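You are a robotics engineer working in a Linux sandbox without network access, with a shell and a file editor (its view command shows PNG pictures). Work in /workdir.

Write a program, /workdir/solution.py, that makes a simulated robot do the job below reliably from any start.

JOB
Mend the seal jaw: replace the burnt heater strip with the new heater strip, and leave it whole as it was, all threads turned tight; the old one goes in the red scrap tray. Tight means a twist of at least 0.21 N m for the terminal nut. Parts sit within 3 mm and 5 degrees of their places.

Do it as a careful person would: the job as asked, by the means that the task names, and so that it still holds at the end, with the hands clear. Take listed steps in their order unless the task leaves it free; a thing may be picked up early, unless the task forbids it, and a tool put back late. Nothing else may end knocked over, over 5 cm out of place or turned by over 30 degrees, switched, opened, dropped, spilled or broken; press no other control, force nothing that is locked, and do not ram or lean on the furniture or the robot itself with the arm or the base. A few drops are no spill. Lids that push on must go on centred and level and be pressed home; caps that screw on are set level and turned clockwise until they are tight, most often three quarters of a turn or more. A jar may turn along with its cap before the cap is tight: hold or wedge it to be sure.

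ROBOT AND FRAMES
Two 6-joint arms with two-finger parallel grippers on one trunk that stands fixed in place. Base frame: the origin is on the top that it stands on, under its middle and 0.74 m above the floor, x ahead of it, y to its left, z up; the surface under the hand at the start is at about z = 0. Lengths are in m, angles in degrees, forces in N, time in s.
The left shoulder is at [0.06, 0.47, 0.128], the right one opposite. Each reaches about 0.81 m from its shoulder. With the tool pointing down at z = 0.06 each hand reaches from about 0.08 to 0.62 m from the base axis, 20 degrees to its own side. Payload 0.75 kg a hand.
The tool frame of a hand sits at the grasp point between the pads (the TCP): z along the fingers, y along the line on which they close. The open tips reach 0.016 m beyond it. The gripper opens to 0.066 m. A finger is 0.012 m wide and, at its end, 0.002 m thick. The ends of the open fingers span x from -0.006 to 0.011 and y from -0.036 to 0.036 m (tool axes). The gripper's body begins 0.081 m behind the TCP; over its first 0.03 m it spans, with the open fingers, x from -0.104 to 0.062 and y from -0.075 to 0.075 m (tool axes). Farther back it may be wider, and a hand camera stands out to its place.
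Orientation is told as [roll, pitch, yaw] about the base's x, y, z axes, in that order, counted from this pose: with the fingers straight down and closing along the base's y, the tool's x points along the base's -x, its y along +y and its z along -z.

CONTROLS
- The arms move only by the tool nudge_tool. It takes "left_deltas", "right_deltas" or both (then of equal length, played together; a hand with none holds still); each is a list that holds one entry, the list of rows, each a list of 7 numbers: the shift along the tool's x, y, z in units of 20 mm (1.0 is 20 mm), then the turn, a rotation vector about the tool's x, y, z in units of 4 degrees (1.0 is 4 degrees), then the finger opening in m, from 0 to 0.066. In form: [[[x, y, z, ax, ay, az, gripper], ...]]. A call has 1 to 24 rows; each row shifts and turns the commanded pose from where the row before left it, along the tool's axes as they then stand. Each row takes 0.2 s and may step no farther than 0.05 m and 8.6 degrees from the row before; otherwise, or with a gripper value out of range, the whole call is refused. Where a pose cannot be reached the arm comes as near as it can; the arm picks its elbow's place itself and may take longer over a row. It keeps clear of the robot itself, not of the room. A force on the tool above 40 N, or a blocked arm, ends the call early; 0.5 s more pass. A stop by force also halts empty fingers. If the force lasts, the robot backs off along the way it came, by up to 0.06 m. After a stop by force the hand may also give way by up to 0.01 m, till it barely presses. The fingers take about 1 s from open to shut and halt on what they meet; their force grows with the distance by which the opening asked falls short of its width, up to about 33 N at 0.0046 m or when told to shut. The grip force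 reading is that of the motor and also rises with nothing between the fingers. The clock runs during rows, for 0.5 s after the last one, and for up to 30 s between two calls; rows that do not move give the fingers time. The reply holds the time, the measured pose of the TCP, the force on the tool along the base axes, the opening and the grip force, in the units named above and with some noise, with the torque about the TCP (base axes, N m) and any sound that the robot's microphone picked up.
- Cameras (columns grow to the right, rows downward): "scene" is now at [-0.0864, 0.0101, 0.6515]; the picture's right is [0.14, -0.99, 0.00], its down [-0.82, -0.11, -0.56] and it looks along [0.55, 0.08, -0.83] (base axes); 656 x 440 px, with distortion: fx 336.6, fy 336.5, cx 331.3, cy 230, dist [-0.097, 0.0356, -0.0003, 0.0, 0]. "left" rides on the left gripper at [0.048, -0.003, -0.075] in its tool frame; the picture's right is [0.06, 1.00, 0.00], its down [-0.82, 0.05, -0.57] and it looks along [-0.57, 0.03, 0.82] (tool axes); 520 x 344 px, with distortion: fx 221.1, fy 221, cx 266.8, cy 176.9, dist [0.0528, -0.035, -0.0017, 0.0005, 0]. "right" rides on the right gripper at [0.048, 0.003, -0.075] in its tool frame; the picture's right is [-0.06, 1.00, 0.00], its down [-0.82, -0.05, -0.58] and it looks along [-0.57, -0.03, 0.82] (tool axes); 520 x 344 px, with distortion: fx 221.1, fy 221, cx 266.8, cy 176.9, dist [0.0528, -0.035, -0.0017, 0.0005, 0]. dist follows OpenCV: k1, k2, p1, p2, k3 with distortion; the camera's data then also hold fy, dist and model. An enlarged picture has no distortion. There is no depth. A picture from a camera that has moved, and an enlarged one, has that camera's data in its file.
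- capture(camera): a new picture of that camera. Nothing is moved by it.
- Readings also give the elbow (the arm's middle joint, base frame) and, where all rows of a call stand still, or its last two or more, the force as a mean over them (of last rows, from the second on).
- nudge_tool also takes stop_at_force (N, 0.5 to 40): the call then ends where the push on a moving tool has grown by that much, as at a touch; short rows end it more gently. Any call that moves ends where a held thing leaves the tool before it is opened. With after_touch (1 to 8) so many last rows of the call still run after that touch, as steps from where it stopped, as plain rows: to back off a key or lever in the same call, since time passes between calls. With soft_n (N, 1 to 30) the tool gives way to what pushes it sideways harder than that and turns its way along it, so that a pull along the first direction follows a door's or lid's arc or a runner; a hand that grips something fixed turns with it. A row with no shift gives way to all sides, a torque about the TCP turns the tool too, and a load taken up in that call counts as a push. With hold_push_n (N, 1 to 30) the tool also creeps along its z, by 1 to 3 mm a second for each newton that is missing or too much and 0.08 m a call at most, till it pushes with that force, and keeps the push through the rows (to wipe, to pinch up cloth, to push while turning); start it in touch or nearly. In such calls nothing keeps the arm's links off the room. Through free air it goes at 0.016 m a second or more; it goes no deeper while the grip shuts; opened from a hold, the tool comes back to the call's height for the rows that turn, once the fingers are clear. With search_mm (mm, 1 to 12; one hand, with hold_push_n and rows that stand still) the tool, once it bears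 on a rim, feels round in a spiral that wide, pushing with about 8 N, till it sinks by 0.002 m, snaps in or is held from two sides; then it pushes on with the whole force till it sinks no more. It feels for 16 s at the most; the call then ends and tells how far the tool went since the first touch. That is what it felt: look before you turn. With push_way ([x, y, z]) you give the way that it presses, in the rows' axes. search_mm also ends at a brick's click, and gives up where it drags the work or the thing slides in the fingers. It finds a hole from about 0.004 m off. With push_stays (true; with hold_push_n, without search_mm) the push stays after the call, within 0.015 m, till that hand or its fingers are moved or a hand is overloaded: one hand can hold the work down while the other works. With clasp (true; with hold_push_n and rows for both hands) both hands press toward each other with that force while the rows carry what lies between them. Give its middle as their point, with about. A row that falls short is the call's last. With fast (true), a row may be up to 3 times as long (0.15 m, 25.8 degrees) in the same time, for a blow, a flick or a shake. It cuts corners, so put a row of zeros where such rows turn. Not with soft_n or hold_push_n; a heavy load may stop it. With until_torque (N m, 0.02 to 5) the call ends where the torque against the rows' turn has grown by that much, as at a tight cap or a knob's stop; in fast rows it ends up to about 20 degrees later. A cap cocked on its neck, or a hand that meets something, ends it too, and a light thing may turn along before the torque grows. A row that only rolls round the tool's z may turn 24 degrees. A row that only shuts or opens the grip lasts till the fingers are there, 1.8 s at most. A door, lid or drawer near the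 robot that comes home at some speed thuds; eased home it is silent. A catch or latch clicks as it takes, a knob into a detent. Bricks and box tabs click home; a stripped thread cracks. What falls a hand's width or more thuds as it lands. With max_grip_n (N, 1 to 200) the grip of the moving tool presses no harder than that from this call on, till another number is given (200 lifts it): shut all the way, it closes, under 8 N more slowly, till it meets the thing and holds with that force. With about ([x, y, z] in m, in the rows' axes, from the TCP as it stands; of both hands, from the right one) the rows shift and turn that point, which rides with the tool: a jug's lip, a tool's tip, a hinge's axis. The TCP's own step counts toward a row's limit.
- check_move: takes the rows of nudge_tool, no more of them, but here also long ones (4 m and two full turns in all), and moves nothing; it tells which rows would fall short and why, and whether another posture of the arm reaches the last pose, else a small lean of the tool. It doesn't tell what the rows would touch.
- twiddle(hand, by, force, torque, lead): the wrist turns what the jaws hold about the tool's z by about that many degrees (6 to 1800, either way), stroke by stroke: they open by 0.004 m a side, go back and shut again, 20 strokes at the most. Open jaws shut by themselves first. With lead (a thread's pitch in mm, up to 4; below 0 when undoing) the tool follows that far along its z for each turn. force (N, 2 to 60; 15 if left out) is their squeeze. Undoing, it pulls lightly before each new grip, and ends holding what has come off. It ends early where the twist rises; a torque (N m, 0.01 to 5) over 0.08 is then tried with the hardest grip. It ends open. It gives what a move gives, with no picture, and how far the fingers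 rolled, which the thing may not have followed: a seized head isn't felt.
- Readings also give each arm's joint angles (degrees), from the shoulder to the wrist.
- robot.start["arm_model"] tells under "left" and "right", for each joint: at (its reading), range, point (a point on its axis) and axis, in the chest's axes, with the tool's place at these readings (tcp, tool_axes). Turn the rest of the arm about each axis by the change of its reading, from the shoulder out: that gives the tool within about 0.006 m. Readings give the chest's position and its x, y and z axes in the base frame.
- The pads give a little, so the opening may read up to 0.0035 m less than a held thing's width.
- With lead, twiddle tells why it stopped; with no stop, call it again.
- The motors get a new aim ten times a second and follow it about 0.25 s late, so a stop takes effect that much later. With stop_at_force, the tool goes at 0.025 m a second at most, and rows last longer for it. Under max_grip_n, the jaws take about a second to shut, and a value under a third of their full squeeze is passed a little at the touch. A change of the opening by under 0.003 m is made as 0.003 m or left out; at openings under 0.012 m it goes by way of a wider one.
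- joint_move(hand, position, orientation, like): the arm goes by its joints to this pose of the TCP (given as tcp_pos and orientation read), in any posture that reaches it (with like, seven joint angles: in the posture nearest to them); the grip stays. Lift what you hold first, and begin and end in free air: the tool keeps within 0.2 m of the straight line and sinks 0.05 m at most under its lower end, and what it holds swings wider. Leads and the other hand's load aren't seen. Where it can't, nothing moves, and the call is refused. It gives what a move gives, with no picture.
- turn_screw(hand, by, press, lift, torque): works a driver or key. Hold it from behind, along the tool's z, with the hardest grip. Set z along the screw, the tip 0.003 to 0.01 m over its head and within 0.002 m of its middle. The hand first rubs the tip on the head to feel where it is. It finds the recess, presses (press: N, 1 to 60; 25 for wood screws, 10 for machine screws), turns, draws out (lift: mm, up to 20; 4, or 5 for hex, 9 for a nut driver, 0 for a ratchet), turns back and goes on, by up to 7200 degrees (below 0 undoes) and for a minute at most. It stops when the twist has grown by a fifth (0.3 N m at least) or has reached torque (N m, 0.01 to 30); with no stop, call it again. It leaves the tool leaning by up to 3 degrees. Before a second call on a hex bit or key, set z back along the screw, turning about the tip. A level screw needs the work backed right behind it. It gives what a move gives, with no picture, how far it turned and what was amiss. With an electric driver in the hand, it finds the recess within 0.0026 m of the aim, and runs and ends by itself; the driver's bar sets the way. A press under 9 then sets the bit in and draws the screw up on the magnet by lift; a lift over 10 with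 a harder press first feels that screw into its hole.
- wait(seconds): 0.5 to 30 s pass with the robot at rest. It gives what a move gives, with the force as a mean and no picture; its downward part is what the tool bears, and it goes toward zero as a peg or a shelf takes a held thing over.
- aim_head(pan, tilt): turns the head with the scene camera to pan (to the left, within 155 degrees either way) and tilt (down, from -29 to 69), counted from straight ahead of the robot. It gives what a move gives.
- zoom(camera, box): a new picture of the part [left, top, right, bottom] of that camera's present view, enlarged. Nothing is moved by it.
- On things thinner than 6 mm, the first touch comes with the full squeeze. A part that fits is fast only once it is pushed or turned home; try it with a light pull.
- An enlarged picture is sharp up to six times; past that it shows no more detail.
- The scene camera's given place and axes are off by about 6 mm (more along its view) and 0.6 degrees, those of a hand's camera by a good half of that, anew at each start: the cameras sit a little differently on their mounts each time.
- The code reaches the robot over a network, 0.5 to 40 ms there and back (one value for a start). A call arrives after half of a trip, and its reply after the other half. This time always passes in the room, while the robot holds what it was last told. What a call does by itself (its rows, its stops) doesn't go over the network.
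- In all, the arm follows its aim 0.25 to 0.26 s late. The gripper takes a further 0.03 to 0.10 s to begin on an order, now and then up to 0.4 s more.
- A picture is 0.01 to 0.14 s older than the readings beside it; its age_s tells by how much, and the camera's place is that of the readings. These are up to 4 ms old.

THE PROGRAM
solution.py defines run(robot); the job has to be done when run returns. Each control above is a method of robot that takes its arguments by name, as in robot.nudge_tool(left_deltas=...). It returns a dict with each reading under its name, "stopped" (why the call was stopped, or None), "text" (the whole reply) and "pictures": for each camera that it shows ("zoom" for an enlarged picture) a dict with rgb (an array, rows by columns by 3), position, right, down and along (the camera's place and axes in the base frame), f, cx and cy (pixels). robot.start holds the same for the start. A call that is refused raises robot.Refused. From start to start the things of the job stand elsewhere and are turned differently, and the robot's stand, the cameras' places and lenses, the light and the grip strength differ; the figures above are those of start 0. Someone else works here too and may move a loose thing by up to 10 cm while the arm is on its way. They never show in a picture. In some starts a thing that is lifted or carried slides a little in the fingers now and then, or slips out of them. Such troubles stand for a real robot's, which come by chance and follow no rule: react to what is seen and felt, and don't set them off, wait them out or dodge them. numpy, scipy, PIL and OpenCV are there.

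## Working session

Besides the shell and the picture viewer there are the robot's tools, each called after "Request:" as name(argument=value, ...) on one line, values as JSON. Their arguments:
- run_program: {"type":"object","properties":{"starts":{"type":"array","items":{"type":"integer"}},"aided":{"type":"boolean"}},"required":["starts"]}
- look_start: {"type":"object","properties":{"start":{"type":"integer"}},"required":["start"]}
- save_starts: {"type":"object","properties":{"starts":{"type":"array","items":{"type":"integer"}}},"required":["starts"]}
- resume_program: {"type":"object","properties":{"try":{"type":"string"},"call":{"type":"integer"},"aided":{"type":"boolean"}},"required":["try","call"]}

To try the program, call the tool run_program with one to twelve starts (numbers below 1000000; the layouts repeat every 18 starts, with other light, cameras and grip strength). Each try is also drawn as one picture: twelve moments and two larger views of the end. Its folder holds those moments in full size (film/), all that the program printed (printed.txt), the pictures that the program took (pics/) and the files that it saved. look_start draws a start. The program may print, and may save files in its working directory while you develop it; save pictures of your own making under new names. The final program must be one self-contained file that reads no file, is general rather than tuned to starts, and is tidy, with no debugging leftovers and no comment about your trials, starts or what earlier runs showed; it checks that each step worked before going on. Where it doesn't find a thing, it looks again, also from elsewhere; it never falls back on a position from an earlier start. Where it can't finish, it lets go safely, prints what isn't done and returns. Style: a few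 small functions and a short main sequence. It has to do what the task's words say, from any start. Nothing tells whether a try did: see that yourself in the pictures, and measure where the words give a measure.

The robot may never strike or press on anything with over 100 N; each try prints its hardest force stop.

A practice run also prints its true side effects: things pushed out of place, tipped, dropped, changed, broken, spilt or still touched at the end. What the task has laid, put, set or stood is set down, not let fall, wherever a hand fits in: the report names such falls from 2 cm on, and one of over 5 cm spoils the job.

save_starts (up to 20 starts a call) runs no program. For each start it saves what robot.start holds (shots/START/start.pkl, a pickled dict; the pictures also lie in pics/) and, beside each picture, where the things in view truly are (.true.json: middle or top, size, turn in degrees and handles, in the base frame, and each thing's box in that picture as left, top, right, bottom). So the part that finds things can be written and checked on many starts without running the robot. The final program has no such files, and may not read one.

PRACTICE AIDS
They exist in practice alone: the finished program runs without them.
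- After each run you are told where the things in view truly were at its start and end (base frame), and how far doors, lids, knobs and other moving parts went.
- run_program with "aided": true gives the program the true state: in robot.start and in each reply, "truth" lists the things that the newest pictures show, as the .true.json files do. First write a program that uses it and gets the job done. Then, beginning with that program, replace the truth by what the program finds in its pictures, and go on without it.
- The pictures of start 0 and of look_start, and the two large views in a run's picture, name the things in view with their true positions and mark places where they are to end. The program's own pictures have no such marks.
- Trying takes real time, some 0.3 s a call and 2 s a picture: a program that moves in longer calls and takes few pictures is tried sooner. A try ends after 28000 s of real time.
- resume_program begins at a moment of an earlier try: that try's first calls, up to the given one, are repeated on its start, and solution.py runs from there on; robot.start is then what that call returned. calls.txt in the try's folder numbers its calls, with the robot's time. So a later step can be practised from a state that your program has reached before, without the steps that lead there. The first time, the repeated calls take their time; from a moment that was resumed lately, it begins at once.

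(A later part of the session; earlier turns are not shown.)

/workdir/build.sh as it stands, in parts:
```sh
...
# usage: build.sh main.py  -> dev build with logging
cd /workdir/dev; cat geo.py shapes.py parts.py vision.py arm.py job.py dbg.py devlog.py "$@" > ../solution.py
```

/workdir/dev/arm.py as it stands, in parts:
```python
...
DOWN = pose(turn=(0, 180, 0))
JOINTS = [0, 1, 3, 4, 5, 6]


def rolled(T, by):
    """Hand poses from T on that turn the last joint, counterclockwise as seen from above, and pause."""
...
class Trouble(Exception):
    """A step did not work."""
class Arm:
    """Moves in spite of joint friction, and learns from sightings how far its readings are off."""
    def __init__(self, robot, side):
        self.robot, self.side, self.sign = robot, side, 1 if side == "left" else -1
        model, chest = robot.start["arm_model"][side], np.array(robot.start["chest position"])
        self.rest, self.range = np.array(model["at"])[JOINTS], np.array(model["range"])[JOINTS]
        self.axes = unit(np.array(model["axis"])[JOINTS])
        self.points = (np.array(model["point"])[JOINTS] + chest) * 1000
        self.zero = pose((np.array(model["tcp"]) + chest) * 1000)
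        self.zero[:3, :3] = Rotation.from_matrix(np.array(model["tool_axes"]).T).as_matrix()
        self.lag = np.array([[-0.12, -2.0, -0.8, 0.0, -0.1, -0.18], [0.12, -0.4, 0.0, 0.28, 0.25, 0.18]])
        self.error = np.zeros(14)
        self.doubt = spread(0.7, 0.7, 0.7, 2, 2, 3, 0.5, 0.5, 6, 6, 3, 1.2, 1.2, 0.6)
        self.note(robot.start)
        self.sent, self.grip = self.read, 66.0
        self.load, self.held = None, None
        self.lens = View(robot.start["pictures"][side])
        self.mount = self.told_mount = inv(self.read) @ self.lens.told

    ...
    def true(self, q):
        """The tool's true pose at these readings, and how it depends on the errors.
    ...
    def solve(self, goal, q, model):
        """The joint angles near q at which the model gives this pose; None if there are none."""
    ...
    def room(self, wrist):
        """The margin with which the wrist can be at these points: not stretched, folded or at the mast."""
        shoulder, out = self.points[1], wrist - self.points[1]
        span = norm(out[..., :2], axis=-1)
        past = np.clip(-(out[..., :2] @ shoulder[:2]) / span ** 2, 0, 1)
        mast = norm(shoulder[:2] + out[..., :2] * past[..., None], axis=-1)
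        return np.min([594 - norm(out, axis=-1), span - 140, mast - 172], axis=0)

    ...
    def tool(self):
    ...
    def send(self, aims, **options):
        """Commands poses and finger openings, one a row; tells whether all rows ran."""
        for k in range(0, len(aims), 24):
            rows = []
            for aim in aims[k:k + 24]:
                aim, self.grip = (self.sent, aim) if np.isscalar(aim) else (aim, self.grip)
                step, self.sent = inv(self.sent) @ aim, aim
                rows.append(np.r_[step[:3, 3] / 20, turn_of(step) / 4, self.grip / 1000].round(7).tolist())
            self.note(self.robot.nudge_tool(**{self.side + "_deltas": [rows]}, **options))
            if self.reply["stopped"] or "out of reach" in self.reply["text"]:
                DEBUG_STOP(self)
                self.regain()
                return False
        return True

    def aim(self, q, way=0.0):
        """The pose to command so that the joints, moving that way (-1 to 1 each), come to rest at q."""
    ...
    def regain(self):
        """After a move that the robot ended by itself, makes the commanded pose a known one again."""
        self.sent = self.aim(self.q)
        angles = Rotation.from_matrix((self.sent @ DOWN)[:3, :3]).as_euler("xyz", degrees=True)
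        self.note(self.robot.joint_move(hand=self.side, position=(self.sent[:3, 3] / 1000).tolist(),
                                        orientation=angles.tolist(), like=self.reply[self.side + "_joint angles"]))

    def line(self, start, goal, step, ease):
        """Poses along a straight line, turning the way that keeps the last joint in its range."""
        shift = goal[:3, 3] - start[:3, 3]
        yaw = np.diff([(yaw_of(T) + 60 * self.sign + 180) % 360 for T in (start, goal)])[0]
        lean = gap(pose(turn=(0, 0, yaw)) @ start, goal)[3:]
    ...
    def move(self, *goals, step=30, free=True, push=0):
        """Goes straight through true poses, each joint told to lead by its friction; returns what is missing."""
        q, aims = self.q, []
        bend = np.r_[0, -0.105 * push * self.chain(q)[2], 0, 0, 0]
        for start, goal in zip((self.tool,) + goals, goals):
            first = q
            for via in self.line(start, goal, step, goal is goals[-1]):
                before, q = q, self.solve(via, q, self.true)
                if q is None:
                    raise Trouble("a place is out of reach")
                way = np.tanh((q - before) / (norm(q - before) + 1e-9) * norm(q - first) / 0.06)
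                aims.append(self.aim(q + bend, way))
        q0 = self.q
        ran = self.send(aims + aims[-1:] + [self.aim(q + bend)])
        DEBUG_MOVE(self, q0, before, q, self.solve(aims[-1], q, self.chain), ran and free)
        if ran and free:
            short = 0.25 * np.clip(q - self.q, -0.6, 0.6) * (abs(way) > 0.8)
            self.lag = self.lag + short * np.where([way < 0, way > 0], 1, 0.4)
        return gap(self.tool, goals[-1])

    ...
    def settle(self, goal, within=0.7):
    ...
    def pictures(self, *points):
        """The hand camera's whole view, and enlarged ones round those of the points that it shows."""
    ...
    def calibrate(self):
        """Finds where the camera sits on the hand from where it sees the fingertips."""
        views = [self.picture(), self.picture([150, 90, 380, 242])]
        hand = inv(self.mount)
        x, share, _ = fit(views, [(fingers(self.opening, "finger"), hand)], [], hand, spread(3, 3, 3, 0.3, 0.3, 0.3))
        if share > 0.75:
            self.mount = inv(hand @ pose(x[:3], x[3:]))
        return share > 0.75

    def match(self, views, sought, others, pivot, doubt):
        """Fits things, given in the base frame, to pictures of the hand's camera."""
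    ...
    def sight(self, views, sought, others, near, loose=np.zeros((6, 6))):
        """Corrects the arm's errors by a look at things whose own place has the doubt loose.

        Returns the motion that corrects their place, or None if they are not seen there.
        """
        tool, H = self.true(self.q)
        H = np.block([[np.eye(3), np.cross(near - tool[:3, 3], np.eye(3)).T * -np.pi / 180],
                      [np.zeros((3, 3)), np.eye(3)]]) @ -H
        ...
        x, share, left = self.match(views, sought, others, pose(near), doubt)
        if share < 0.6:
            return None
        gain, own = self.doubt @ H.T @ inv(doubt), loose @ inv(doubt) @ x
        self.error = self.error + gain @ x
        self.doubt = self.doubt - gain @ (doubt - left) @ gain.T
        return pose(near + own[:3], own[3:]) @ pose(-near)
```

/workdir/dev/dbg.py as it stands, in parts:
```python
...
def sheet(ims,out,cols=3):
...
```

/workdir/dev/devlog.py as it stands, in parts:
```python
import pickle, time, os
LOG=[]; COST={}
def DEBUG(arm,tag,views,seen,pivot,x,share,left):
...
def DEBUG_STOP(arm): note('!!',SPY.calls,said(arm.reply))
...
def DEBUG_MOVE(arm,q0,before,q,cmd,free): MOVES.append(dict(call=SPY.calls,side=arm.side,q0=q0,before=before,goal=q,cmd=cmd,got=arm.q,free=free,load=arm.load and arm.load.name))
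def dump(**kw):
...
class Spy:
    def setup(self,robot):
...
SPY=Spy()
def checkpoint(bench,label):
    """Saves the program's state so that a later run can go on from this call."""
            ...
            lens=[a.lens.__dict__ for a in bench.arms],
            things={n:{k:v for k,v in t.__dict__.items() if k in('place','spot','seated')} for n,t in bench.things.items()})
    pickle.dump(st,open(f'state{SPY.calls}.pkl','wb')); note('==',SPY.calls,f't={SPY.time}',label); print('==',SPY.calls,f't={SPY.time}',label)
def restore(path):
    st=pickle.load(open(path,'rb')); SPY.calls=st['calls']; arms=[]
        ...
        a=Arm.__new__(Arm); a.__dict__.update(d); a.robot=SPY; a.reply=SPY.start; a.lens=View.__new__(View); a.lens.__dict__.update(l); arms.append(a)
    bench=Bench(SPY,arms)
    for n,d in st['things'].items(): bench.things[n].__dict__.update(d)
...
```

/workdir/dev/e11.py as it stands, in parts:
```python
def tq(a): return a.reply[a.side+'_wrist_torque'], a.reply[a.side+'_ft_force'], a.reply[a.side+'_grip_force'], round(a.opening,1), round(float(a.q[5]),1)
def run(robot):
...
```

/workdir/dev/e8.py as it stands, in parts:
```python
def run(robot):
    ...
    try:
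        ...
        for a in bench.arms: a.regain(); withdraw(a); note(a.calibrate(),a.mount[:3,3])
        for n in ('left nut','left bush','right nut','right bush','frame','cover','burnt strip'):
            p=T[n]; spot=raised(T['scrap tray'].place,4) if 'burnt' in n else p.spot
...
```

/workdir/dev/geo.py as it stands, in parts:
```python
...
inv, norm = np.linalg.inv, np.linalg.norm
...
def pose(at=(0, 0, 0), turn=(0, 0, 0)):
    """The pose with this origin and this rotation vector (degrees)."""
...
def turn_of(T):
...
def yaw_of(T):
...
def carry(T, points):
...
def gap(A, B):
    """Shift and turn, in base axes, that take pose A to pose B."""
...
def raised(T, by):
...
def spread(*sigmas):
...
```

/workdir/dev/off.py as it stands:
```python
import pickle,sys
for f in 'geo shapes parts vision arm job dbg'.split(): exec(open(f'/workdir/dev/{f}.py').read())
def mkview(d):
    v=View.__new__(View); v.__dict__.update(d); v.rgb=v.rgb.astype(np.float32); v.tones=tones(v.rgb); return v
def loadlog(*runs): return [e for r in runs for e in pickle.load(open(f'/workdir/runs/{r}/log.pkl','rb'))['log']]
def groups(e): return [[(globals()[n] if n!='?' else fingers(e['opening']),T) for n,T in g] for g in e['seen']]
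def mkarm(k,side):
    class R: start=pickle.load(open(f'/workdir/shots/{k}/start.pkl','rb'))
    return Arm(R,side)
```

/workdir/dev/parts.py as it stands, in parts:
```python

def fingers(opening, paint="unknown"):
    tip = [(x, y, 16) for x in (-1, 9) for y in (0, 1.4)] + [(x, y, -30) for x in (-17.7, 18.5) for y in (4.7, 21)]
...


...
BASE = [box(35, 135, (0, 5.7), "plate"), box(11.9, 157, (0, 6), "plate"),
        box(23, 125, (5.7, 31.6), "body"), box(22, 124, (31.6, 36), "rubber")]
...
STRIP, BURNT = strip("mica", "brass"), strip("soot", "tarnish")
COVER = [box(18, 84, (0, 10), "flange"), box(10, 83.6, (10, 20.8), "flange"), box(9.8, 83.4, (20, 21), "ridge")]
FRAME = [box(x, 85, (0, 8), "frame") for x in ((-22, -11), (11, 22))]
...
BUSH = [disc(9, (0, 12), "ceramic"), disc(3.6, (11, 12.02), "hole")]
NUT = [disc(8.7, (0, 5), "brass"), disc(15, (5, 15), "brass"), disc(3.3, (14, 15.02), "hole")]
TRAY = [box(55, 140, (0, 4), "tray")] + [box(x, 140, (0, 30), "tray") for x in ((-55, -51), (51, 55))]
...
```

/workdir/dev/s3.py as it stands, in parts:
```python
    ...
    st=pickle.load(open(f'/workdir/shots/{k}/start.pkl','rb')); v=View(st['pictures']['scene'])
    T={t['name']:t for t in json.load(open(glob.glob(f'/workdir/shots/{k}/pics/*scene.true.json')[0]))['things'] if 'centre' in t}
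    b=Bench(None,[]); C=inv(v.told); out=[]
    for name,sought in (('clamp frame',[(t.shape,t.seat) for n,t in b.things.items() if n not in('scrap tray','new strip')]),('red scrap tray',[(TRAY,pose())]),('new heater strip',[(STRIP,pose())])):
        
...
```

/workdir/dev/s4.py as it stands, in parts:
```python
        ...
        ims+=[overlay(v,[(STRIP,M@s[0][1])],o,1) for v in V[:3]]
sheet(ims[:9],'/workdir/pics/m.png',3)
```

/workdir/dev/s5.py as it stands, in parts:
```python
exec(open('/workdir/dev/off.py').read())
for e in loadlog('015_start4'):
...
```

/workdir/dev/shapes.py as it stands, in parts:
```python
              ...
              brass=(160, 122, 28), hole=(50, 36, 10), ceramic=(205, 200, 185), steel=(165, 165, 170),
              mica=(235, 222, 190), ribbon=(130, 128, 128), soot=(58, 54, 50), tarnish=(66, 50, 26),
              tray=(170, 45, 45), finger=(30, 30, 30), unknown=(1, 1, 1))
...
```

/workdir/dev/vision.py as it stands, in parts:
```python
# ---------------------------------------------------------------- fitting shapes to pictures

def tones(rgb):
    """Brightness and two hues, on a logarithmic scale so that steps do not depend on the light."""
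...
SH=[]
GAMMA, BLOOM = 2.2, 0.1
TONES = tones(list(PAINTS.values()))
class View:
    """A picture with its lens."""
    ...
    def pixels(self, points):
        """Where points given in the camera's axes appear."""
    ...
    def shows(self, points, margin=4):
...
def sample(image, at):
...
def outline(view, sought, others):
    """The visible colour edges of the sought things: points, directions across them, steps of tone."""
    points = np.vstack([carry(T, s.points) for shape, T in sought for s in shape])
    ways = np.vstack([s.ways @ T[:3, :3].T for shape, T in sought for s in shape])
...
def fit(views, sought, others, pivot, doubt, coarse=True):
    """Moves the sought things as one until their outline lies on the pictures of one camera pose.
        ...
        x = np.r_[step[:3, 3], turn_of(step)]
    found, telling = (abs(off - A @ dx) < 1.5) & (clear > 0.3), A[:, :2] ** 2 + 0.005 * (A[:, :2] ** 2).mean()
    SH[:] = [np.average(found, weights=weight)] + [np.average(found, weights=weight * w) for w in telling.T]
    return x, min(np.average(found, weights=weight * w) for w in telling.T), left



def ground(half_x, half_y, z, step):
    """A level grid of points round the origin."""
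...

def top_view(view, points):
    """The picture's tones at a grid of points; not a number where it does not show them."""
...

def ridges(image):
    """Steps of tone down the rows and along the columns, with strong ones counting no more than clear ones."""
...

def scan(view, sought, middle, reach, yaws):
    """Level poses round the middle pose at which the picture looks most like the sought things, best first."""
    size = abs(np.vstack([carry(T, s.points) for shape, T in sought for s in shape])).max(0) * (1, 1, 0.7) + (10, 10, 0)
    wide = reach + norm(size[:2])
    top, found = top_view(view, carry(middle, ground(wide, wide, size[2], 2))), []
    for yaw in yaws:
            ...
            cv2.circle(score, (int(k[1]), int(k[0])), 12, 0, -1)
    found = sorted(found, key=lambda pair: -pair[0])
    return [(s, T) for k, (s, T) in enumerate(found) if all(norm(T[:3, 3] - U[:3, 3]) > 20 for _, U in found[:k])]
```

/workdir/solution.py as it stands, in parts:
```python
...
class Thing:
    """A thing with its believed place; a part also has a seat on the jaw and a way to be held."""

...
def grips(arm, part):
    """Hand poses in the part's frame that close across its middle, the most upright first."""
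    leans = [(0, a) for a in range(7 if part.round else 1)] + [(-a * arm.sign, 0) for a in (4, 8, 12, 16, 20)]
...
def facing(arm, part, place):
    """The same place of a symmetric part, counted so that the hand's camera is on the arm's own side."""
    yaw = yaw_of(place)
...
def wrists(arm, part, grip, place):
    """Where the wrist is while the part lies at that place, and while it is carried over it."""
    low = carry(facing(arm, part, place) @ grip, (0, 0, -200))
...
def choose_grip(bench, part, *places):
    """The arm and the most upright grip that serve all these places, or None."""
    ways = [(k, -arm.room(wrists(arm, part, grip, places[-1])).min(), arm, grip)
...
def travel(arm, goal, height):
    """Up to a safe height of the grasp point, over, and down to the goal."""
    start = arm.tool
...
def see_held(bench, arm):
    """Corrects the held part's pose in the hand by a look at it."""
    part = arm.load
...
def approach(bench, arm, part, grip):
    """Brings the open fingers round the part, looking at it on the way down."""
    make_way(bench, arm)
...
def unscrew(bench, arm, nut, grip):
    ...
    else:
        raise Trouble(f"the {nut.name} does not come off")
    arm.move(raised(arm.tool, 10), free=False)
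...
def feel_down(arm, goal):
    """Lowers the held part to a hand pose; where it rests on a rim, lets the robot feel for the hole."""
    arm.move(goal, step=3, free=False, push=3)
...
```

```bash
cd /workdir/dev; mkdir -p old; cp *.py old/; python3 - <<'E'
s=open('vision.py').read()
s=s.replace("SH=[]\n","")
a=s.index("    found, telling ="); b=s.index("def ground")
s=s[:a]+'''    found, telling = (abs(off - A @ dx) < 1.5) & (clear > 0.3), A[:, :2] ** 2 + 0.005 * (A[:, :2] ** 2).mean()
    each_way = min(np.average(found, weights=weight * w) for w in telling.T)
    return x, min(np.average(found, weights=weight), 1.5 * each_way), left


'''+s[b:]
s=s.replace("GAMMA, BLOOM = 2.2, 0.1","GAMMA, BLOOM, SEEN = 2.2, 0.1, 0.55")
a=s.index("def top_view"); b=s.index("def ridges")
s=s[:a]+'''def top_view(view, points, others):
    """The picture's tones at a grid of points; not a number out of view and where the other things appear."""
    flat, image = points.reshape(-1, 3), view.tones.copy()
    for shape, T in others:
        cv2.fillConvexPoly(image, cv2.convexHull(view.pixels(carry(T, corners(shape))).astype(np.int32)), (np.nan,) * 3)
    image = sample(image, view.pixels(flat).reshape(*points.shape[:2], 2))
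    image[~view.shows(flat).reshape(points.shape[:2])] = np.nan
    return image


'''+s[b:]
s=s.replace("def scan(view, sought, middle, reach, yaws):","def scan(view, sought, others, middle, reach, yaws):")
s=s.replace("size = abs(np.vstack([carry(T, s.points) for shape, T in sought for s in shape])).max(0)","size = abs(np.vstack([carry(T, corners(shape)) for shape, T in sought])).max(0)")
s=s.replace("ground(wide, wide, size[2], 2))), []","ground(wide, wide, size[2], 2)), others), []")
s=s.replace('''    found = sorted(found, key=lambda pair: -pair[0])
    return [(s, T) for k, (s, T) in enumerate(found) if all(norm(T[:3, 3] - U[:3, 3]) > 20 for _, U in found[:k])]
''','''    found = [T for _, T in sorted(found, key=lambda pair: -pair[0])]
    return [T for k, T in enumerate(found) if all(norm(T[:3, 3] - U[:3, 3]) > 20 for U in found[:k])]
''')
s=s.replace("points = np.vstack([carry(T, s.points) for shape, T in sought for s in shape])","points = np.vstack([carry(T, corners(shape)) for shape, T in sought])")
s=s.replace("corners(shape)","edge_points(shape)")
open('vision.py','w').write(s)

s=open('shapes.py').read()
s=s.replace("ribbon=(130, 128, 128), ","")
s=s.replace('''def fingers(''','''def edge_points(shape):
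    return np.vstack([solid.points for solid in shape])


def fingers(''')
open('shapes.py','w').write(s)

s=open('arm.py').read()
s=s.replace('''        self.error = np.zeros(14)
        self.doubt = spread(0.7, 0.7, 0.7, 2, 2, 3, 0.5, 0.5, 6, 6, 3, 1.2, 1.2, 0.6)
''','''        self.error, self.doubt, self.offset, self.lessons = np.zeros(14), DOUBT, np.zeros(3), {}
''')
s=s.replace('''JOINTS = [0, 1, 3, 4, 5, 6]
''','''JOINTS, WRIST = [0, 1, 3, 4, 5, 6], (0, 0, -200)
DOUBT = spread(0.8, 0.7, 0.7, 2, 2, 3, 0.5, 0.5, 9, 9, 3, 1.2, 1.2, 0.6)
''')
s=s.replace("shoulder, out = self.points[1], wrist - self.points[1]","shoulder, out = self.points[1], wrist - self.offset - self.points[1]")
s=s.replace('''            if self.reply["stopped"] or "out of reach" in self.reply["text"]:
                DEBUG_STOP(self)
                self.regain()
                return False
        return True
''','''            stopped = self.reply["stopped"] or "out of reach" in self.reply["text"]
            if stopped:
                DEBUG_STOP(self)
                self.regain()
            if self.load and self.grip == 0 and self.opening < self.load.width - 5:
                part, self.load = self.load, None
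                raise Trouble(f"the {part.name} is not in the fingers")
            if stopped:
                return False
        return True
''')
s=s.replace('''        self.note(self.robot.joint_move(hand=self.side, position=(self.sent[:3, 3] / 1000).tolist(),
                                        orientation=angles.tolist(), like=self.reply[self.side + "_joint angles"]))
''','''        try:
            self.note(self.robot.joint_move(hand=self.side, position=(self.sent[:3, 3] / 1000).tolist(),
                                            orientation=angles.tolist(), like=self.reply[self.side + "_joint angles"]))
        except self.robot.Refused:
            note("regain refused")
            self.sent = self.read
''')
s=s.replace('''        q0 = self.q
        ran = self.send(aims + aims[-1:] + [self.aim(q + bend)])
        DEBUG_MOVE(self, q0, before, q, self.solve(aims[-1], q, self.chain), ran and free)
        if ran and free:
''','''        if not self.send(aims + aims[-1:] + [self.aim(q + bend)]):
            raise Trouble(f"the {self.side} arm was stopped on its way")
        if free:
''')
s=s.replace('''        if share > 0.75:
            self.mount = inv(hand @ pose(x[:3], x[3:]))
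        return share > 0.75
''','''        note("calibrate", self.side, x, share)
        if share > 0.7:
            self.mount = inv(hand @ pose(x[:3], x[3:]))
        return share > 0.7
''')
s=s.replace('''        if share < 0.6:
            return None
''','''        if share < SEEN:
            return None
''')
s=s.replace('''        return pose(near + own[:3], own[3:]) @ pose(-near)
''','''        self.offset = carry(self.tool, WRIST) - carry(self.read, WRIST)
        return pose(near + own[:3], own[3:]) @ pose(-near)
''')
open('arm.py','w').write(s)
E
cat > job.py <<'E'
# ---------------------------------------------------------------- the things on the bench

STUD, TIP, CARRY = 100, 74, 88
PITCH, TURNS, STROKE, TIGHT = 1.0, 6, 165, 0.36
TABLE = ground(350, 550, 0, 5) + (300, 0, 0)


class Thing:
    """A thing with its believed place; a part also has a seat on the jaw and a way to be held."""

    def __init__(self, name, shape, width=0, hold=0, seat=(0, 0, 0), seated=True):
        self.name, self.shape, self.width, self.hold, self.seat = name, shape, width, hold, pose(seat)
        self.round, self.seated, self.place = seat[1] != 0, seated, None
        self.undone, self.fast = 0, False


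class Bench:
    def __init__(self, robot):
        self.robot, self.arms = robot, [Arm(robot, side) for side in ("left", "right")]
        self.jaw, self.tray = Thing("jaw", BASE), Thing("scrap tray", TRAY, seated=False)
        self.burnt = Thing("burnt strip", BURNT, 14, 16, (0, 0, 36))
        self.new = Thing("new strip", STRIP, 14, 16, (0, 0, 36), seated=False)
        self.stack = [Thing("cover", COVER, 19.4, 28, (0, 0, 36)), Thing("frame", FRAME, 44, 17, (0, 0, 46))]
        for name, shape, width, z in (("bush", BUSH, 17.6, 54), ("nut", NUT, 29.7, 66)):
            self.stack += [Thing(f"{end} {name}", shape, width, 18, (0, y, z)) for end, y in (("right", -STUD), ("left", STUD))]
        self.things = [self.jaw, self.tray, self.burnt, self.new] + self.stack
        self.clutter = np.zeros(TABLE.shape[:2], np.uint8)

    def shapes(self, *but):
        for arm in self.arms:
            if arm.load:
                arm.load.place = arm.tool @ arm.held
        return [(t.shape, t.place) for t in self.things if t.place is not None and t not in but]

    def seat(self, part):
        return self.jaw.place @ part.seat


# ---------------------------------------------------------------- choosing grips and places

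def hand_pose(at, yaw):
    return pose(at, (0, 0, yaw)) @ DOWN


def grips(arm, part):
    """Hand poses in the part's frame that close across its middle, the most upright first."""
    leans = [(0, a) for a in range(8 if part.round else 1)] + [(-a * arm.sign, 0) for a in (4, 8, 12, 16, 20)]
    return [pose((0, 0, part.hold - 16 + norm(lean) / 12), (*lean, 0)) @ hand_pose((0, 0, 16), -90 * arm.sign)
            for lean in leans]


def facing(arm, part, place):
    """The same place of a symmetric part, counted so that the hand's camera is on the arm's own side."""
    yaw = yaw_of(place)
    wanted = 0 if part.round else (yaw - 30 * arm.sign + 90) % 180 - 90 + 30 * arm.sign
    return place @ pose(turn=(0, 0, wanted - yaw))


def wrists(arm, part, grip, place):
    """Where the wrist is while the part lies at that place, and while it is carried over it."""
    low = carry(facing(arm, part, place) @ grip, WRIST)
    return np.array([low, low + (0, 0, CARRY - place[2, 3])])


def choose_grip(bench, part, *places):
    """The arm and the most upright grip that serve all these places, or None."""
    ways = [(k, -arm.room(wrists(arm, part, grip, places[-1])).min(), arm, grip)
            for arm in bench.arms for k, grip in enumerate(grips(arm, part))
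            if all(arm.room(wrists(arm, part, grip, T)).min() > 0 for T in places)]
    return min(ways, key=lambda way: way[:2])[2:] if ways else None


def stamp(image, shape, place, origin, margin=0):
    """Marks a thing's footprint on a map of the table."""
    cells = (carry(place, edge_points(shape)) - origin)[:, 1::-1] / 5
    footprint = cv2.convexHull(cells.round().astype(np.int32))
    cv2.polylines(image, [footprint], True, 1, 1 + 2 * margin // 5)
    return cv2.fillConvexPoly(image, footprint, 1)


def free_spot(bench, part, *ways):
    """A free place on the table, near the part's seat, that these arms reach with these grips."""
    taken, spots = bench.clutter.copy(), []
    for thing in bench.things:
        if thing is bench.jaw or not thing.seated and thing is not part:
            stamp(taken, thing.shape, thing.place, TABLE[0, 0], 25 if thing.width else 35)
    wish = carry(bench.jaw.place, (-40 * part.round, 2 * part.seat[1, 3], 0))
    for yaw in (0,) if part.round else (0, -30, 30, -60, 60, 90):
        turn = pose(turn=(0, 0, yaw))
        free = cv2.dilate(taken, stamp(np.zeros((53, 53), np.uint8), part.shape, turn, (-130, -130, 0))) == 0
        for arm, grip in ways:
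            free &= arm.room(TABLE[:, :, None] + wrists(arm, part, grip, turn)).min(-1) > 12
        cost = np.where(free, norm(TABLE - wish, axis=-1) + abs(yaw), np.inf)
        spots.append((cost.min(), pose(TABLE.reshape(-1, 3)[cost.argmin()]) @ turn))
    cost, spot = min(spots, key=lambda pair: pair[0])
    if np.isinf(cost):
        raise Trouble(f"there is no room to lay down the {part.name}")
    return spot


# ---------------------------------------------------------------- getting about

def travel(arm, goal, height):
    """Up to a safe height of the grasp point, over, and down to the goal."""
    start = arm.tool
    top = max(height, min(start[2, 3], goal[2, 3]))
    ways = [raised(T, top - T[2, 3]) for T in (start, goal) if T[2, 3] < top - 3]
    arm.move(*ways, goal)


def withdraw(arm):
    aside = hand_pose((250, 360 * arm.sign, 250), 0)
    if norm(gap(arm.tool, aside)) > 40:
        travel(arm, aside, 120)


# ---------------------------------------------------------------- looking with the head

def overview(bench, pan=0):
    """A picture of the head's camera, with both arms out of the way."""
    for arm in bench.arms:
        withdraw(arm)
    bench.robot.aim_head(pan=pan, tilt=58)
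    return View(bench.robot.capture(camera="scene")["pictures"]["scene"])


def confirm(bench, view, sought, others, guess):
    """Fits things near a guessed place to the head's picture, enlarged; returns their place or None."""
    points = np.vstack([carry(guess @ T, edge_points(shape)) for shape, T in sought])
    if view.shows(points).mean() < 0.7:
        return None
    at = view.pixels(points)
    frame = np.clip([at.min(0) - 22, at.max(0) + 22], 0, view.rgb.shape[1::-1]).astype(int).ravel().tolist()
    close = View(bench.robot.zoom(camera="scene", box=frame)["pictures"]["zoom"])
    sought = [(shape, guess @ T) for shape, T in sought]
    x, share, left = fit([close], sought, others, guess, spread(5, 5, 0.1, 0.1, 0.1, 2.5))
    DEBUG(None, "scene", [close], [sought, others], guess, x, share, left)
    return view.told @ guess @ pose(x[:3], x[3:]) if share > SEEN else None


def spot(bench, view, thing):
    """The thing's place in the head's picture: where it was, on its seat, or anywhere on the table."""
    eye = inv(view.told)
    others = [(shape, eye @ T) for shape, T in bench.shapes(thing)]
    sought = [(t.shape, t.seat) for t in bench.things if t.seated] if thing is bench.jaw else [(thing.shape, pose())]
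    known = [] if thing.place is None else [thing.place] + [bench.seat(thing)] * (thing.width > 0)
    for guess in known:
        if confirm(bench, view, sought, others, eye @ guess) is not None:
            return guess
    for guess in scan(view, sought, others, eye @ pose((280, 0, 0)), 480, (0,) if thing.round else range(-90, 90, 5))[:6]:
        place = confirm(bench, view, sought, others, guess)
        if place is not None:
            return place
    return None


def survey(bench):
    """Finds the jaw once and all loose things anew, turning the head where one is missing."""
    missing = [t for t in bench.things if not t.seated or t is bench.jaw and t.place is None]
    for pan in (0, 30, -30):
        view = overview(bench, pan)
        for thing in missing[:]:
            place = spot(bench, view, thing)
            note("spot", thing.name, None if place is None else (place[:3, 3], yaw_of(place)))
            if place is not None:
                missing.remove(thing)
                thing.place = place
                thing.seated = norm(gap(place, bench.seat(thing))) < 1
                for part in bench.things if thing is bench.jaw else ():
                    part.place = bench.seat(part) if part.seated else None
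            elif thing is bench.jaw:
                break
        if not missing:
            return map_clutter(bench, view)
    raise Trouble(f"the {missing[0].name} is not to be seen")


def map_clutter(bench, view):
    """Marks, with a margin, where the picture shows something else than the bare table or the known things."""
    eye = inv(view.told)
    points = carry(eye, TABLE)
    image = top_view(view, points, [(shape, eye @ T) for shape, T in bench.shapes()])
    image = np.nan_to_num(image - np.nanmedian(image, axis=(0, 1)))
    odd = (image[..., 0] < -0.8) | (norm(image[..., 1:], axis=-1) > 0.09)
    odd |= ~view.shows(points.reshape(-1, 3)).reshape(odd.shape)
    odd = cv2.erode(odd.astype(np.uint8), np.ones((5, 5)))
    bench.clutter = cv2.dilate(odd, cv2.getStructuringElement(cv2.MORPH_ELLIPSE, (23, 23)))


# ---------------------------------------------------------------- looking with a hand

def marks(thing, place):
    """The points of a thing that tell most about its place."""
    return carry(place, [(0, y, 8) for y in ((0,) if thing.round else (-90, 0, 90))])


def see_jaw(bench, arm, part, views=None):
    """Corrects the arm's errors by a look at the jaw round the part's seat; an empty hand remembers them."""
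    seat, fixed = bench.seat(part), [t for t in bench.things if t.seated]
    views = views or arm.pictures(*marks(part, seat))
    seen = arm.sight(views, [(t.shape, t.place) for t in fixed], bench.shapes(*fixed), seat[:3, 3]) is not None
    if seen and not arm.load:
        arm.lessons[part.seat[1, 3]] = arm.error, arm.doubt
    return seen


def see_loose(bench, arm, thing, slack):
    """Looks at a thing that lies flat within slack (mm) of its believed place, and corrects that place."""
    loose = spread(slack, slack, 0.2, 0.1, 0.1, 0.01 if thing.round else slack / 3)
    views = arm.pictures(*marks(thing, thing.place))
    motion = arm.sight(views, [(thing.shape, thing.place)], bench.shapes(thing), thing.place[:3, 3], loose)
    if motion is not None:
        thing.place = motion @ thing.place
    return motion is not None


def see_held(bench, arm):
    """Corrects the held part's pose in the hand by a look at it."""
    part = arm.load
    views, others = arm.pictures(*marks(part, arm.tool @ arm.held)), bench.shapes(part)
    snug = spread(0.2, 1, 1, *((0.5, 0.2, 0.01) if part.round else (1, 0.2, 0.4)))
    fits = [arm.match(views, [(part.shape, part.place)], others, part.place, snug)[:2]]
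    if fits[0][1] < 0.7:
        x, share, _ = arm.match(views, [(part.shape, part.place)], others, part.place, snug + spread(0, 4, 3, 5, 0, 0))
        fits.append((x, share - 0.1))
    x, share = max(fits, key=lambda pair: pair[1])
    if share > 0.45:
        arm.held = arm.held @ pose(x[:3], x[3:])
    return share > 0.45


def see_seated(bench, arm, part):
    """Measures where on the jaw a part has come to lie."""
    views = arm.pictures(*marks(part, part.place))
    see_jaw(bench, arm, part, views)
    doubt = spread(1, 1.5, 0.3, 0.1, 0.1, 0.01 if part.round else 0.5)
    x, share, _ = arm.match(views, [(part.shape, part.place)], bench.shapes(part), part.place, doubt)
    if share < SEEN or norm(x) > 4:
        raise Trouble(f"the {part.name} is not seen on its seat")
    part.place = part.place @ pose(x[:3], x[3:])


# ---------------------------------------------------------------- the nuts

def holds(arm):
    """Pulls lightly; tells whether the nut in the fingers is on its thread."""
    before = arm.tool
    if arm.move(raised(before, 11), free=False)[2] < 6:
        return False
    arm.move(before, free=False)
    return True


def stroke(arm, nut, way, **options):
    """Grips the nut afresh and turns it one stroke (way 1 undoes); tells whether the stroke ran to its end."""
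    back = rolled(raised(arm.sent, way * PITCH * STROKE / 360), -way * STROKE)
    if not arm.send([nut.width + 12] + back + [0], max_grip_n=200 if way > 0 else 18):
        raise Trouble(f"the hand cannot turn round the {nut.name}")
    start = arm.q[5]
    whole = arm.send(back[-3::-1], **options)
    nut.undone += start - arm.q[5]
    note("stroke", round(nut.undone), round(arm.opening, 1), gap(nut.place, arm.tool)[:3], arm.reply[arm.side + "_wrist_torque"][2])
    return whole


def unscrew(arm, nut):
    """Turns the nut off its stud and keeps hold of it."""
    nut.fast = False
    if arm.sign > 0:
        arm.send(rolled(arm.sent, STROKE))
    for _ in range(360 * (TURNS + 3) // STROKE):
        stroke(arm, nut, 1)
        if nut.undone > 360 * TURNS and not holds(arm):
            nut.undone = 360 * TURNS
            arm.move(raised(arm.tool, 10), free=False)
            if arm.sign > 0:
                arm.send(rolled(arm.sent, -STROKE))
            return
    raise Trouble(f"the {nut.name} does not come off")


def twist(arm):
    """Turns the hand a little clockwise and returns the torque against that."""
    arm.send([arm.sent @ pose(turn=(0, 0, 4))] * 3)
    return arm.reply[arm.side + "_wrist_torque"][2]


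def tighten(arm, nut, goal):
    """Turns the nut in small steps with the hardest grip; returns the greatest torque beyond the wrist's friction."""
    arm.send([nut.width + 12])
    arm.settle(goal)
    friction, most = max(twist(arm), 0.03), 0
    arm.send([0], max_grip_n=200)
    for _ in range(20):
        most = max(most, twist(arm) - friction)
        note("twist", friction, arm.reply[arm.side + "_wrist_torque"][2], arm.q[5], arm.opening)
        if most > TIGHT:
            break
    return most


def screw_on(arm, nut, goal):
    """Starts the held nut on its thread, runs it down and tightens it."""
    for _ in range(3):
        arm.settle(raised(goal, TURNS * PITCH + 7), 0.6)
        feel_down(arm, raised(goal, TURNS * PITCH))
        arm.send(rolled(arm.sent, -STROKE))
        if holds(arm):
            break
        arm.send(rolled(arm.sent, STROKE))
    else:
        raise Trouble(f"the {nut.name} does not take its thread")
    arm.load, nut.seated, nut.place, nut.undone = None, True, goal @ arm.held, 360 * TURNS - STROKE
    for _ in range(360 * (TURNS + 2) // STROKE):
        if not stroke(arm, nut, -1, until_torque=0.15):
            torque = tighten(arm, nut, goal)
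            if torque > 0.8 * TIGHT:
                nut.fast = nut.undone < 300
                print(f"{nut.name}: {torque:.2f} N m")
                return
            arm.send([nut.width + 12])
            arm.settle(raised(goal @ pose(turn=(0, 0, STROKE)), max(nut.undone, 0) / 360 * PITCH))
    raise Trouble(f"the {nut.name} does not get tight")


# ---------------------------------------------------------------- taking and setting down

def approach(bench, arm, part, grip):
    """Brings the open fingers round the part, looking at it on the way down."""
    for other in bench.arms:
        if other is not arm:
            withdraw(other)
    arm.grip = min(part.width + 16, 66)
    part.place = facing(arm, part, part.place)
    travel(arm, raised(part.place @ grip, 45), 115)
    for height, slack in ((16, 7), (0, 1)):
        if not (see_jaw(bench, arm, part) if part.seated else see_loose(bench, arm, part, slack)):
            arm.doubt = arm.doubt + DOUBT * (0.5 if part.seated else 0.1)
            raise Trouble(f"the {part.name} is not where it was")
        arm.move(raised(part.place @ grip, height))
    arm.settle(part.place @ grip)


def take(bench, arm, part, grip):
    """Grips the part, frees it from the jaw if it is there, and lifts it."""
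    approach(bench, arm, part, grip)
    held = pose((inv(arm.tool) @ part.place @ grip)[:3, 3] * (1, 0, 1)) @ inv(grip)
    if part.seated and part.shape is NUT:
        unscrew(arm, part)
    arm.load, arm.held, part.seated = part, held, False
    arm.send([0], max_grip_n=200)
    note("shut", part.name, arm.opening, held[:3, 3])
    if arm.move(raised(arm.tool, CARRY + part.hold - arm.tool[2, 3]), step=12, free=False)[2] > 6:
        raise Trouble(f"the {part.name} is stuck")


def fetch(bench, part, target):
    """Takes the part with an arm that can bring it to the target, handing it over on the table if need be."""
    way = choose_grip(bench, part, part.place, target) or hand_over(bench, part, target)
    note("fetch", part.name, way[0].side, turn_of(way[1] @ DOWN))
    take(bench, way[0], part, way[1])
    return way[0]


def hand_over(bench, part, target):
    """Lays the part where an arm that reaches the target can take it; returns that arm and its grip."""
    first, second = (choose_grip(bench, part, place) for place in (part.place, target))
    if not (first and second):
        raise Trouble(f"the {part.name} or its goal is out of reach")
    place = free_spot(bench, part, first, second)
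    take(bench, first[0], part, first[1])
    lay_down(bench, first[0], place)
    return second


def release(arm, place):
    """Opens the fingers and rises clear of the part."""
    part, arm.load = arm.load, None
    part.place = place
    arm.send([min(part.width + 16, 66)])
    arm.move(raised(arm.tool, 36))


def lay_down(bench, arm, place=None):
    """Sets the held part down at a place, or else on a free spot."""
    part = arm.load
    place = facing(arm, part, free_spot(bench, part, (arm, inv(arm.held))) if place is None else place)
    travel(arm, raised(place @ inv(arm.held), 25), CARRY + part.hold)
    see_held(bench, arm)
    miss = arm.move(raised(place @ inv(arm.held), -3), step=8, free=False)
    note("down", part.name, place[:3, 3], yaw_of(place), miss, arm.opening)
    if miss[2] < -8:
        stamp(bench.clutter, part.shape, place, TABLE[0, 0], 35)
        raise Trouble(f"something lies where the {part.name} was to go")
    release(arm, place)
    if not see_loose(bench, arm, part, 2):
        raise Trouble(f"the {part.name} is not seen where it was laid")


def feel_down(arm, goal):
    """Lowers the held part to a hand pose; where it rests on a rim, lets the robot feel for the hole."""
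    arm.move(goal, step=3, free=False, push=3)
    note("   feel", gap(goal, arm.tool))
    if arm.tool[2, 3] - goal[2, 3] > 1.5:
        if arm.send([arm.sent], hold_push_n=6, search_mm=5):
            arm.regain()
        note("   search", gap(goal, arm.tool))
    return arm.tool[2, 3] - goal[2, 3] < 1.5


def line_up(bench, arm):
    """Brings the held part over its seat and looks at both; returns the seat as the hand faces it."""
    part = arm.load
    seat = facing(arm, part, bench.seat(part))
    arm.error, arm.doubt = arm.lessons.get(part.seat[1, 3], (arm.error, arm.doubt))
    travel(arm, raised(seat @ inv(arm.held), CARRY - seat[2, 3]), CARRY + part.hold)
    if part.shape is NUT and arm.sign > 0:
        arm.send(rolled(arm.sent, STROKE))
        seat = seat @ pose(turn=(0, 0, STROKE))
    if not see_held(bench, arm):
        raise Trouble(f"the {part.name} is not seen in the fingers")
    if not see_jaw(bench, arm, part) and part.seat[1, 3] not in arm.lessons:
        raise Trouble("the jaw is not seen")
    note("held", arm.held[:3, 3], turn_of(arm.held @ DOWN))
    return seat


def fit_on(bench, arm):
    """Puts the held part on its seat and checks it there."""
    part, seat = arm.load, line_up(bench, arm)
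    goal = seat @ inv(arm.held)
    if part.shape is NUT:
        screw_on(arm, part, goal)
        arm.send([part.width + 16])
        arm.move(raised(arm.tool, 36))
        return
    rim = 10 if part.shape is COVER else TIP - seat[2, 3]
    arm.settle(raised(goal, rim + 5), 0.6)
    note("above", gap(raised(goal, rim + 5), arm.tool))
    if not (feel_down(arm, raised(goal, rim - 3)) and feel_down(arm, goal)):
        raise Trouble(f"the {part.name} does not go down on its seat")
    release(arm, seat)
    see_seated(bench, arm, part)
    note("seated", gap(seat, part.place))
    part.seated, part.fast = True, part.shape is not COVER or abs((inv(seat) @ part.place)[0, 3]) < 0.9


# ---------------------------------------------------------------- the steps of the job

def prepare(bench):
    for arm in bench.arms:
        arm.regain()
        withdraw(arm)
        for lower in (0, 60, 50):
            arm.move(raised(arm.tool, -lower))
            if arm.calibrate():
                break
    survey(bench)
    if not choose_grip(bench, bench.new, bench.new.place, bench.seat(bench.new)):
        hand_over(bench, bench.new, bench.seat(bench.new))


def take_off(bench, part):
    if part.seated:
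        lay_down(bench, fetch(bench, part, bench.seat(part)))


def scrap(bench, part):
    bed = raised(bench.tray.place, 4)
    if part.seated or (abs(carry(inv(bed) @ part.place, edge_points(part.shape))).max(0) > (51, 136, 14)).any():
        arm = fetch(bench, part, bed)
        travel(arm, raised(facing(arm, part, bed) @ inv(arm.held), 70), CARRY + part.hold)
        if not see_loose(bench, arm, bench.tray, 7):
            raise Trouble("the scrap tray is not where it was")
        lay_down(bench, arm, raised(bench.tray.place, 4))


def put_on(bench, part):
    for _ in range(3):
        if not part.fast:
            fit_on(bench, fetch(bench, part, bench.seat(part)))
    if part.shape is NUT and not part.fast:
        raise Trouble(f"the {part.name} binds before it is down")


def clear_hands(bench):
    """Lays down whatever is held, and takes the open hands out of the way."""
    for arm in bench.arms:
        if arm.load:
            lay_down(bench, arm)
        if arm.grip < 1:
            arm.send([min(arm.opening + 16, 66)])
        withdraw(arm)


def persist(bench, step, *part):
    """Does a step; after a mishap it clears the hands, looks round and tries again."""
    for attempt in range(5):
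        try:
            if attempt:
                clear_hands(bench)
                survey(bench)
            step(bench, *part)
            checkpoint(bench, step.__name__ + " " + "".join(p.name for p in part))
            return True
        except (Trouble, bench.robot.Refused) as trouble:
            note("TROUBLE", SPY.calls, trouble)
            print(f"Mishap: {trouble}.")
    return False


def steps(bench):
    """What is to be done, in order: words, step and the part it concerns."""
    nuts_first = [bench.stack[k] for k in (5, 3, 4, 2, 1, 0)]
    return ([("find the things", prepare)]
            + [(f"take off the {part.name}", take_off, part) for part in nuts_first]
            + [("put the burnt strip in the scrap tray", scrap, bench.burnt)]
            + [(f"put on the {part.name}", put_on, part) for part in [bench.new] + bench.stack])
E
cat > main.py <<'E'


def run(robot):
    robot = SPY.setup(robot)
    bench = Bench(robot)
    to_do = steps(bench)
    while to_do and persist(bench, *to_do[0][1:]):
        to_do.pop(0)
    persist(bench, clear_hands)
    print("Not done: " + "; ".join(step[0] for step in to_do) if to_do else "The seal jaw is mended.")
    DEBUG_END()
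E
python3 - <<'E'
s=open('devlog.py').read()
s=s.replace("for n,t in bench.things.items()})","for n,t in ((t.name,t) for t in bench.things)},clutter=bench.clutter)").replace("('place','spot','seated')","('place','seated','undone','fast')")
a=s.index("    bench=Bench(SPY,arms)")
s=s[:a]+'''    bench=Bench.__new__(Bench); A=globals()['Arm']; it=iter(arms); globals()['Arm']=lambda r,s: next(it); bench.__init__(SPY); globals()['Arm']=A
    bench.T=T={t.name:t for t in bench.things}; bench.clutter=st['clutter']
    for n,d in st['things'].items(): T[n].__dict__.update(d)
    for a,n in zip(arms,st.get('loads',[None,None])): a.load=n and T[n]
    return bench
def DEBUG_END(): dump()
'''
s=s.replace("print('==',SPY.calls,f't={SPY.time}',label)","print('==',SPY.calls,f't={SPY.time}',label) if PRINT else 0").replace("LOG=[]; COST={}","LOG=[]; COST={}; PRINT=False")
open('devlog.py','w').write(s)
E
cat > s6.py <<'E'
exec(open('/workdir/dev/off.py').read())
import json,glob
def note(*a): pass
ims=[]
for k in [int(a) for a in sys.argv[1:]] or range(18):
    class R: start=pickle.load(open(f'/workdir/shots/{k}/start.pkl','rb'))
    v=View(R.start['pictures']['scene'])
    T={t['name']:t for t in json.load(open(glob.glob(f'/workdir/shots/{k}/pics/*scene.true.json')[0]))['things'] if 'centre' in t}
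    b=Bench(R); flat=lambda t: pose(np.array(t['centre'])*[1000,1000,0],(0,0,t['yaw']+90))
    b.jaw.place=flat(T['clamp frame'])
    for t in b.things: t.place=b.seat(t)
    b.tray.place=flat(T['red scrap tray']); b.new.place=flat(T['new heater strip'])
    map_clutter(b,v); txt=[]
    d=lambda w: w[0].side[0]+str(int(round(np.degrees(np.arccos(-w[1][2,2])))))
    try:
        seat=b.seat(b.new); w=choose_grip(b,b.new,b.new.place,seat)
        if not w:
            f,w=choose_grip(b,b.new,b.new.place),choose_grip(b,b.new,seat); b.new.place=free_spot(b,b.new,f,w); txt.append('over '+d(f))
        txt.append('new '+d(w))
        for i in (5,3,4,2,1,0):
            p=b.stack[i]; w=choose_grip(b,p,p.place); p.seated=False; p.place=free_spot(b,p,w); txt.append(p.name+' '+d(w))
        txt.append('burnt '+d(choose_grip(b,b.burnt,b.burnt.place,b.tray.place)))
    except Exception as e: txt.append(repr(e))
    print(k,*txt,sep='; ')
    P=carry(inv(v.told),TABLE); im=sample(v.rgb,v.pixels(P.reshape(-1,3)).reshape(*P.shape[:2],2)); im[b.clutter>0]*=(1,0.6,0.6)
    for t in b.stack+[b.new]: im[stamp(np.zeros_like(b.clutter),t.shape,t.place,TABLE[0,0])>0]=(0,0,255) if t is not b.new else (0,255,255)
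    im=cv2.resize(im[::-1,::-1].astype(np.uint8),None,fx=2,fy=2); cv2.putText(im,str(k),(4,20),0,0.8,(255,255,0),2); ims.append(im)
sheet(ims,'/workdir/pics/m.png',4)
E
python3 s6.py
```

```text
Traceback (most recent call last):
  File "/workdir/dev/s6.py", line 13, in <module>
    map_clutter(b,v); txt=[]
    ~~~~~~~~~~~^^^^^
  File "<string>", line 182, in map_clutter
  File "<string>", line 186, in top_view
NameError: name 'edge_points' is not defined
```

```bash
cd /workdir/dev; cat >> shapes.py <<'E'
def edge_points(shape):
    return np.vstack([solid.points for solid in shape])


E
tail -12 shapes.py; head -3 parts.py; python3 s6.py
```

```text
def disc(radius, z, paint, y=0, top=None):
    """An upright cylinder, or a cone that narrows to the radius top."""
    turns = np.arange(24) * np.pi / 12
    return Solid([(r * np.cos(a), y + r * np.sin(a), h) for a in turns
                  for r, h in zip((radius, top or radius), z)], paint)

def edge_points(shape):
    return np.vstack([solid.points for solid in shape])



def fingers(opening, paint="unknown"):
    tip = [(x, y, 16) for x in (-1, 9) for y in (0, 1.4)] + [(x, y, -30) for x in (-17.7, 18.5) for y in (4.7, 21)]
0; over r0; new l12; left nut l0; left bush l0; right nut r4; right bush r4; frame l12; cover l12; burnt l12
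1; new r0; left nut r0; left bush r0; right nut r0; right bush r0; frame r0; cover r0; burnt l8
2; new r4; left nut l0; left bush l0; right nut r0; right bush r0; frame l0; cover l0; burnt l0
3; new r0; left nut l0; left bush l0; right nut r0; right bush r0; frame r0; cover r0; burnt l8
4; new r0; left nut l0; left bush l0; right nut r0; right bush r0; frame r0; cover r0; burnt l0
5; new r0; left nut l0; left bush l0; right nut r0; right bush r0; frame l0; cover l0; burnt l0
6; new r4; left nut l0; left bush l0; right nut r0; right bush r0; frame l0; cover l0; burnt l0
7; new r0; left nut l0; left bush l0; right nut r0; right bush r0; frame l0; cover l0; burnt l0
8; new r0; left nut l0; left bush l0; right nut r0; right bush r0; frame r0; cover r0; burnt l0
9; new r0; left nut l0; left bush l0; right nut r0; right bush r0; frame r0; cover r0; burnt l16
10; new r0; left nut l0; left bush l0; right nut r0; right bush r0; frame r0; cover r0; burnt l0
11; new r0; left nut l0; left bush l0; right nut r0; right bush r0; frame l0; cover l0; burnt l0
12; new r0; left nut l0; left bush l0; right nut r0; right bush r0; frame l0; cover l0; burnt l0
13; new r0; left nut l0; left bush l0; right nut r0; right bush r0; frame r0; cover r0; burnt l16
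14; new r0; left nut l0; left bush l0; right nut r0; right bush r0; frame l0; cover l0; burnt l0
15; new r0; left nut l0; left bush l0; right nut r0; right bush r0; frame r0; cover r0; burnt l4
16; new r0; left nut l0; left bush l0; right nut r0; right bush r0; frame r0; cover r0; burnt l12
17; new r0; left nut l0; left bush l0; right nut r0; right bush r0; frame r0; cover r0; burnt l12<string>:72: RuntimeWarning: invalid value encountered in divide
```

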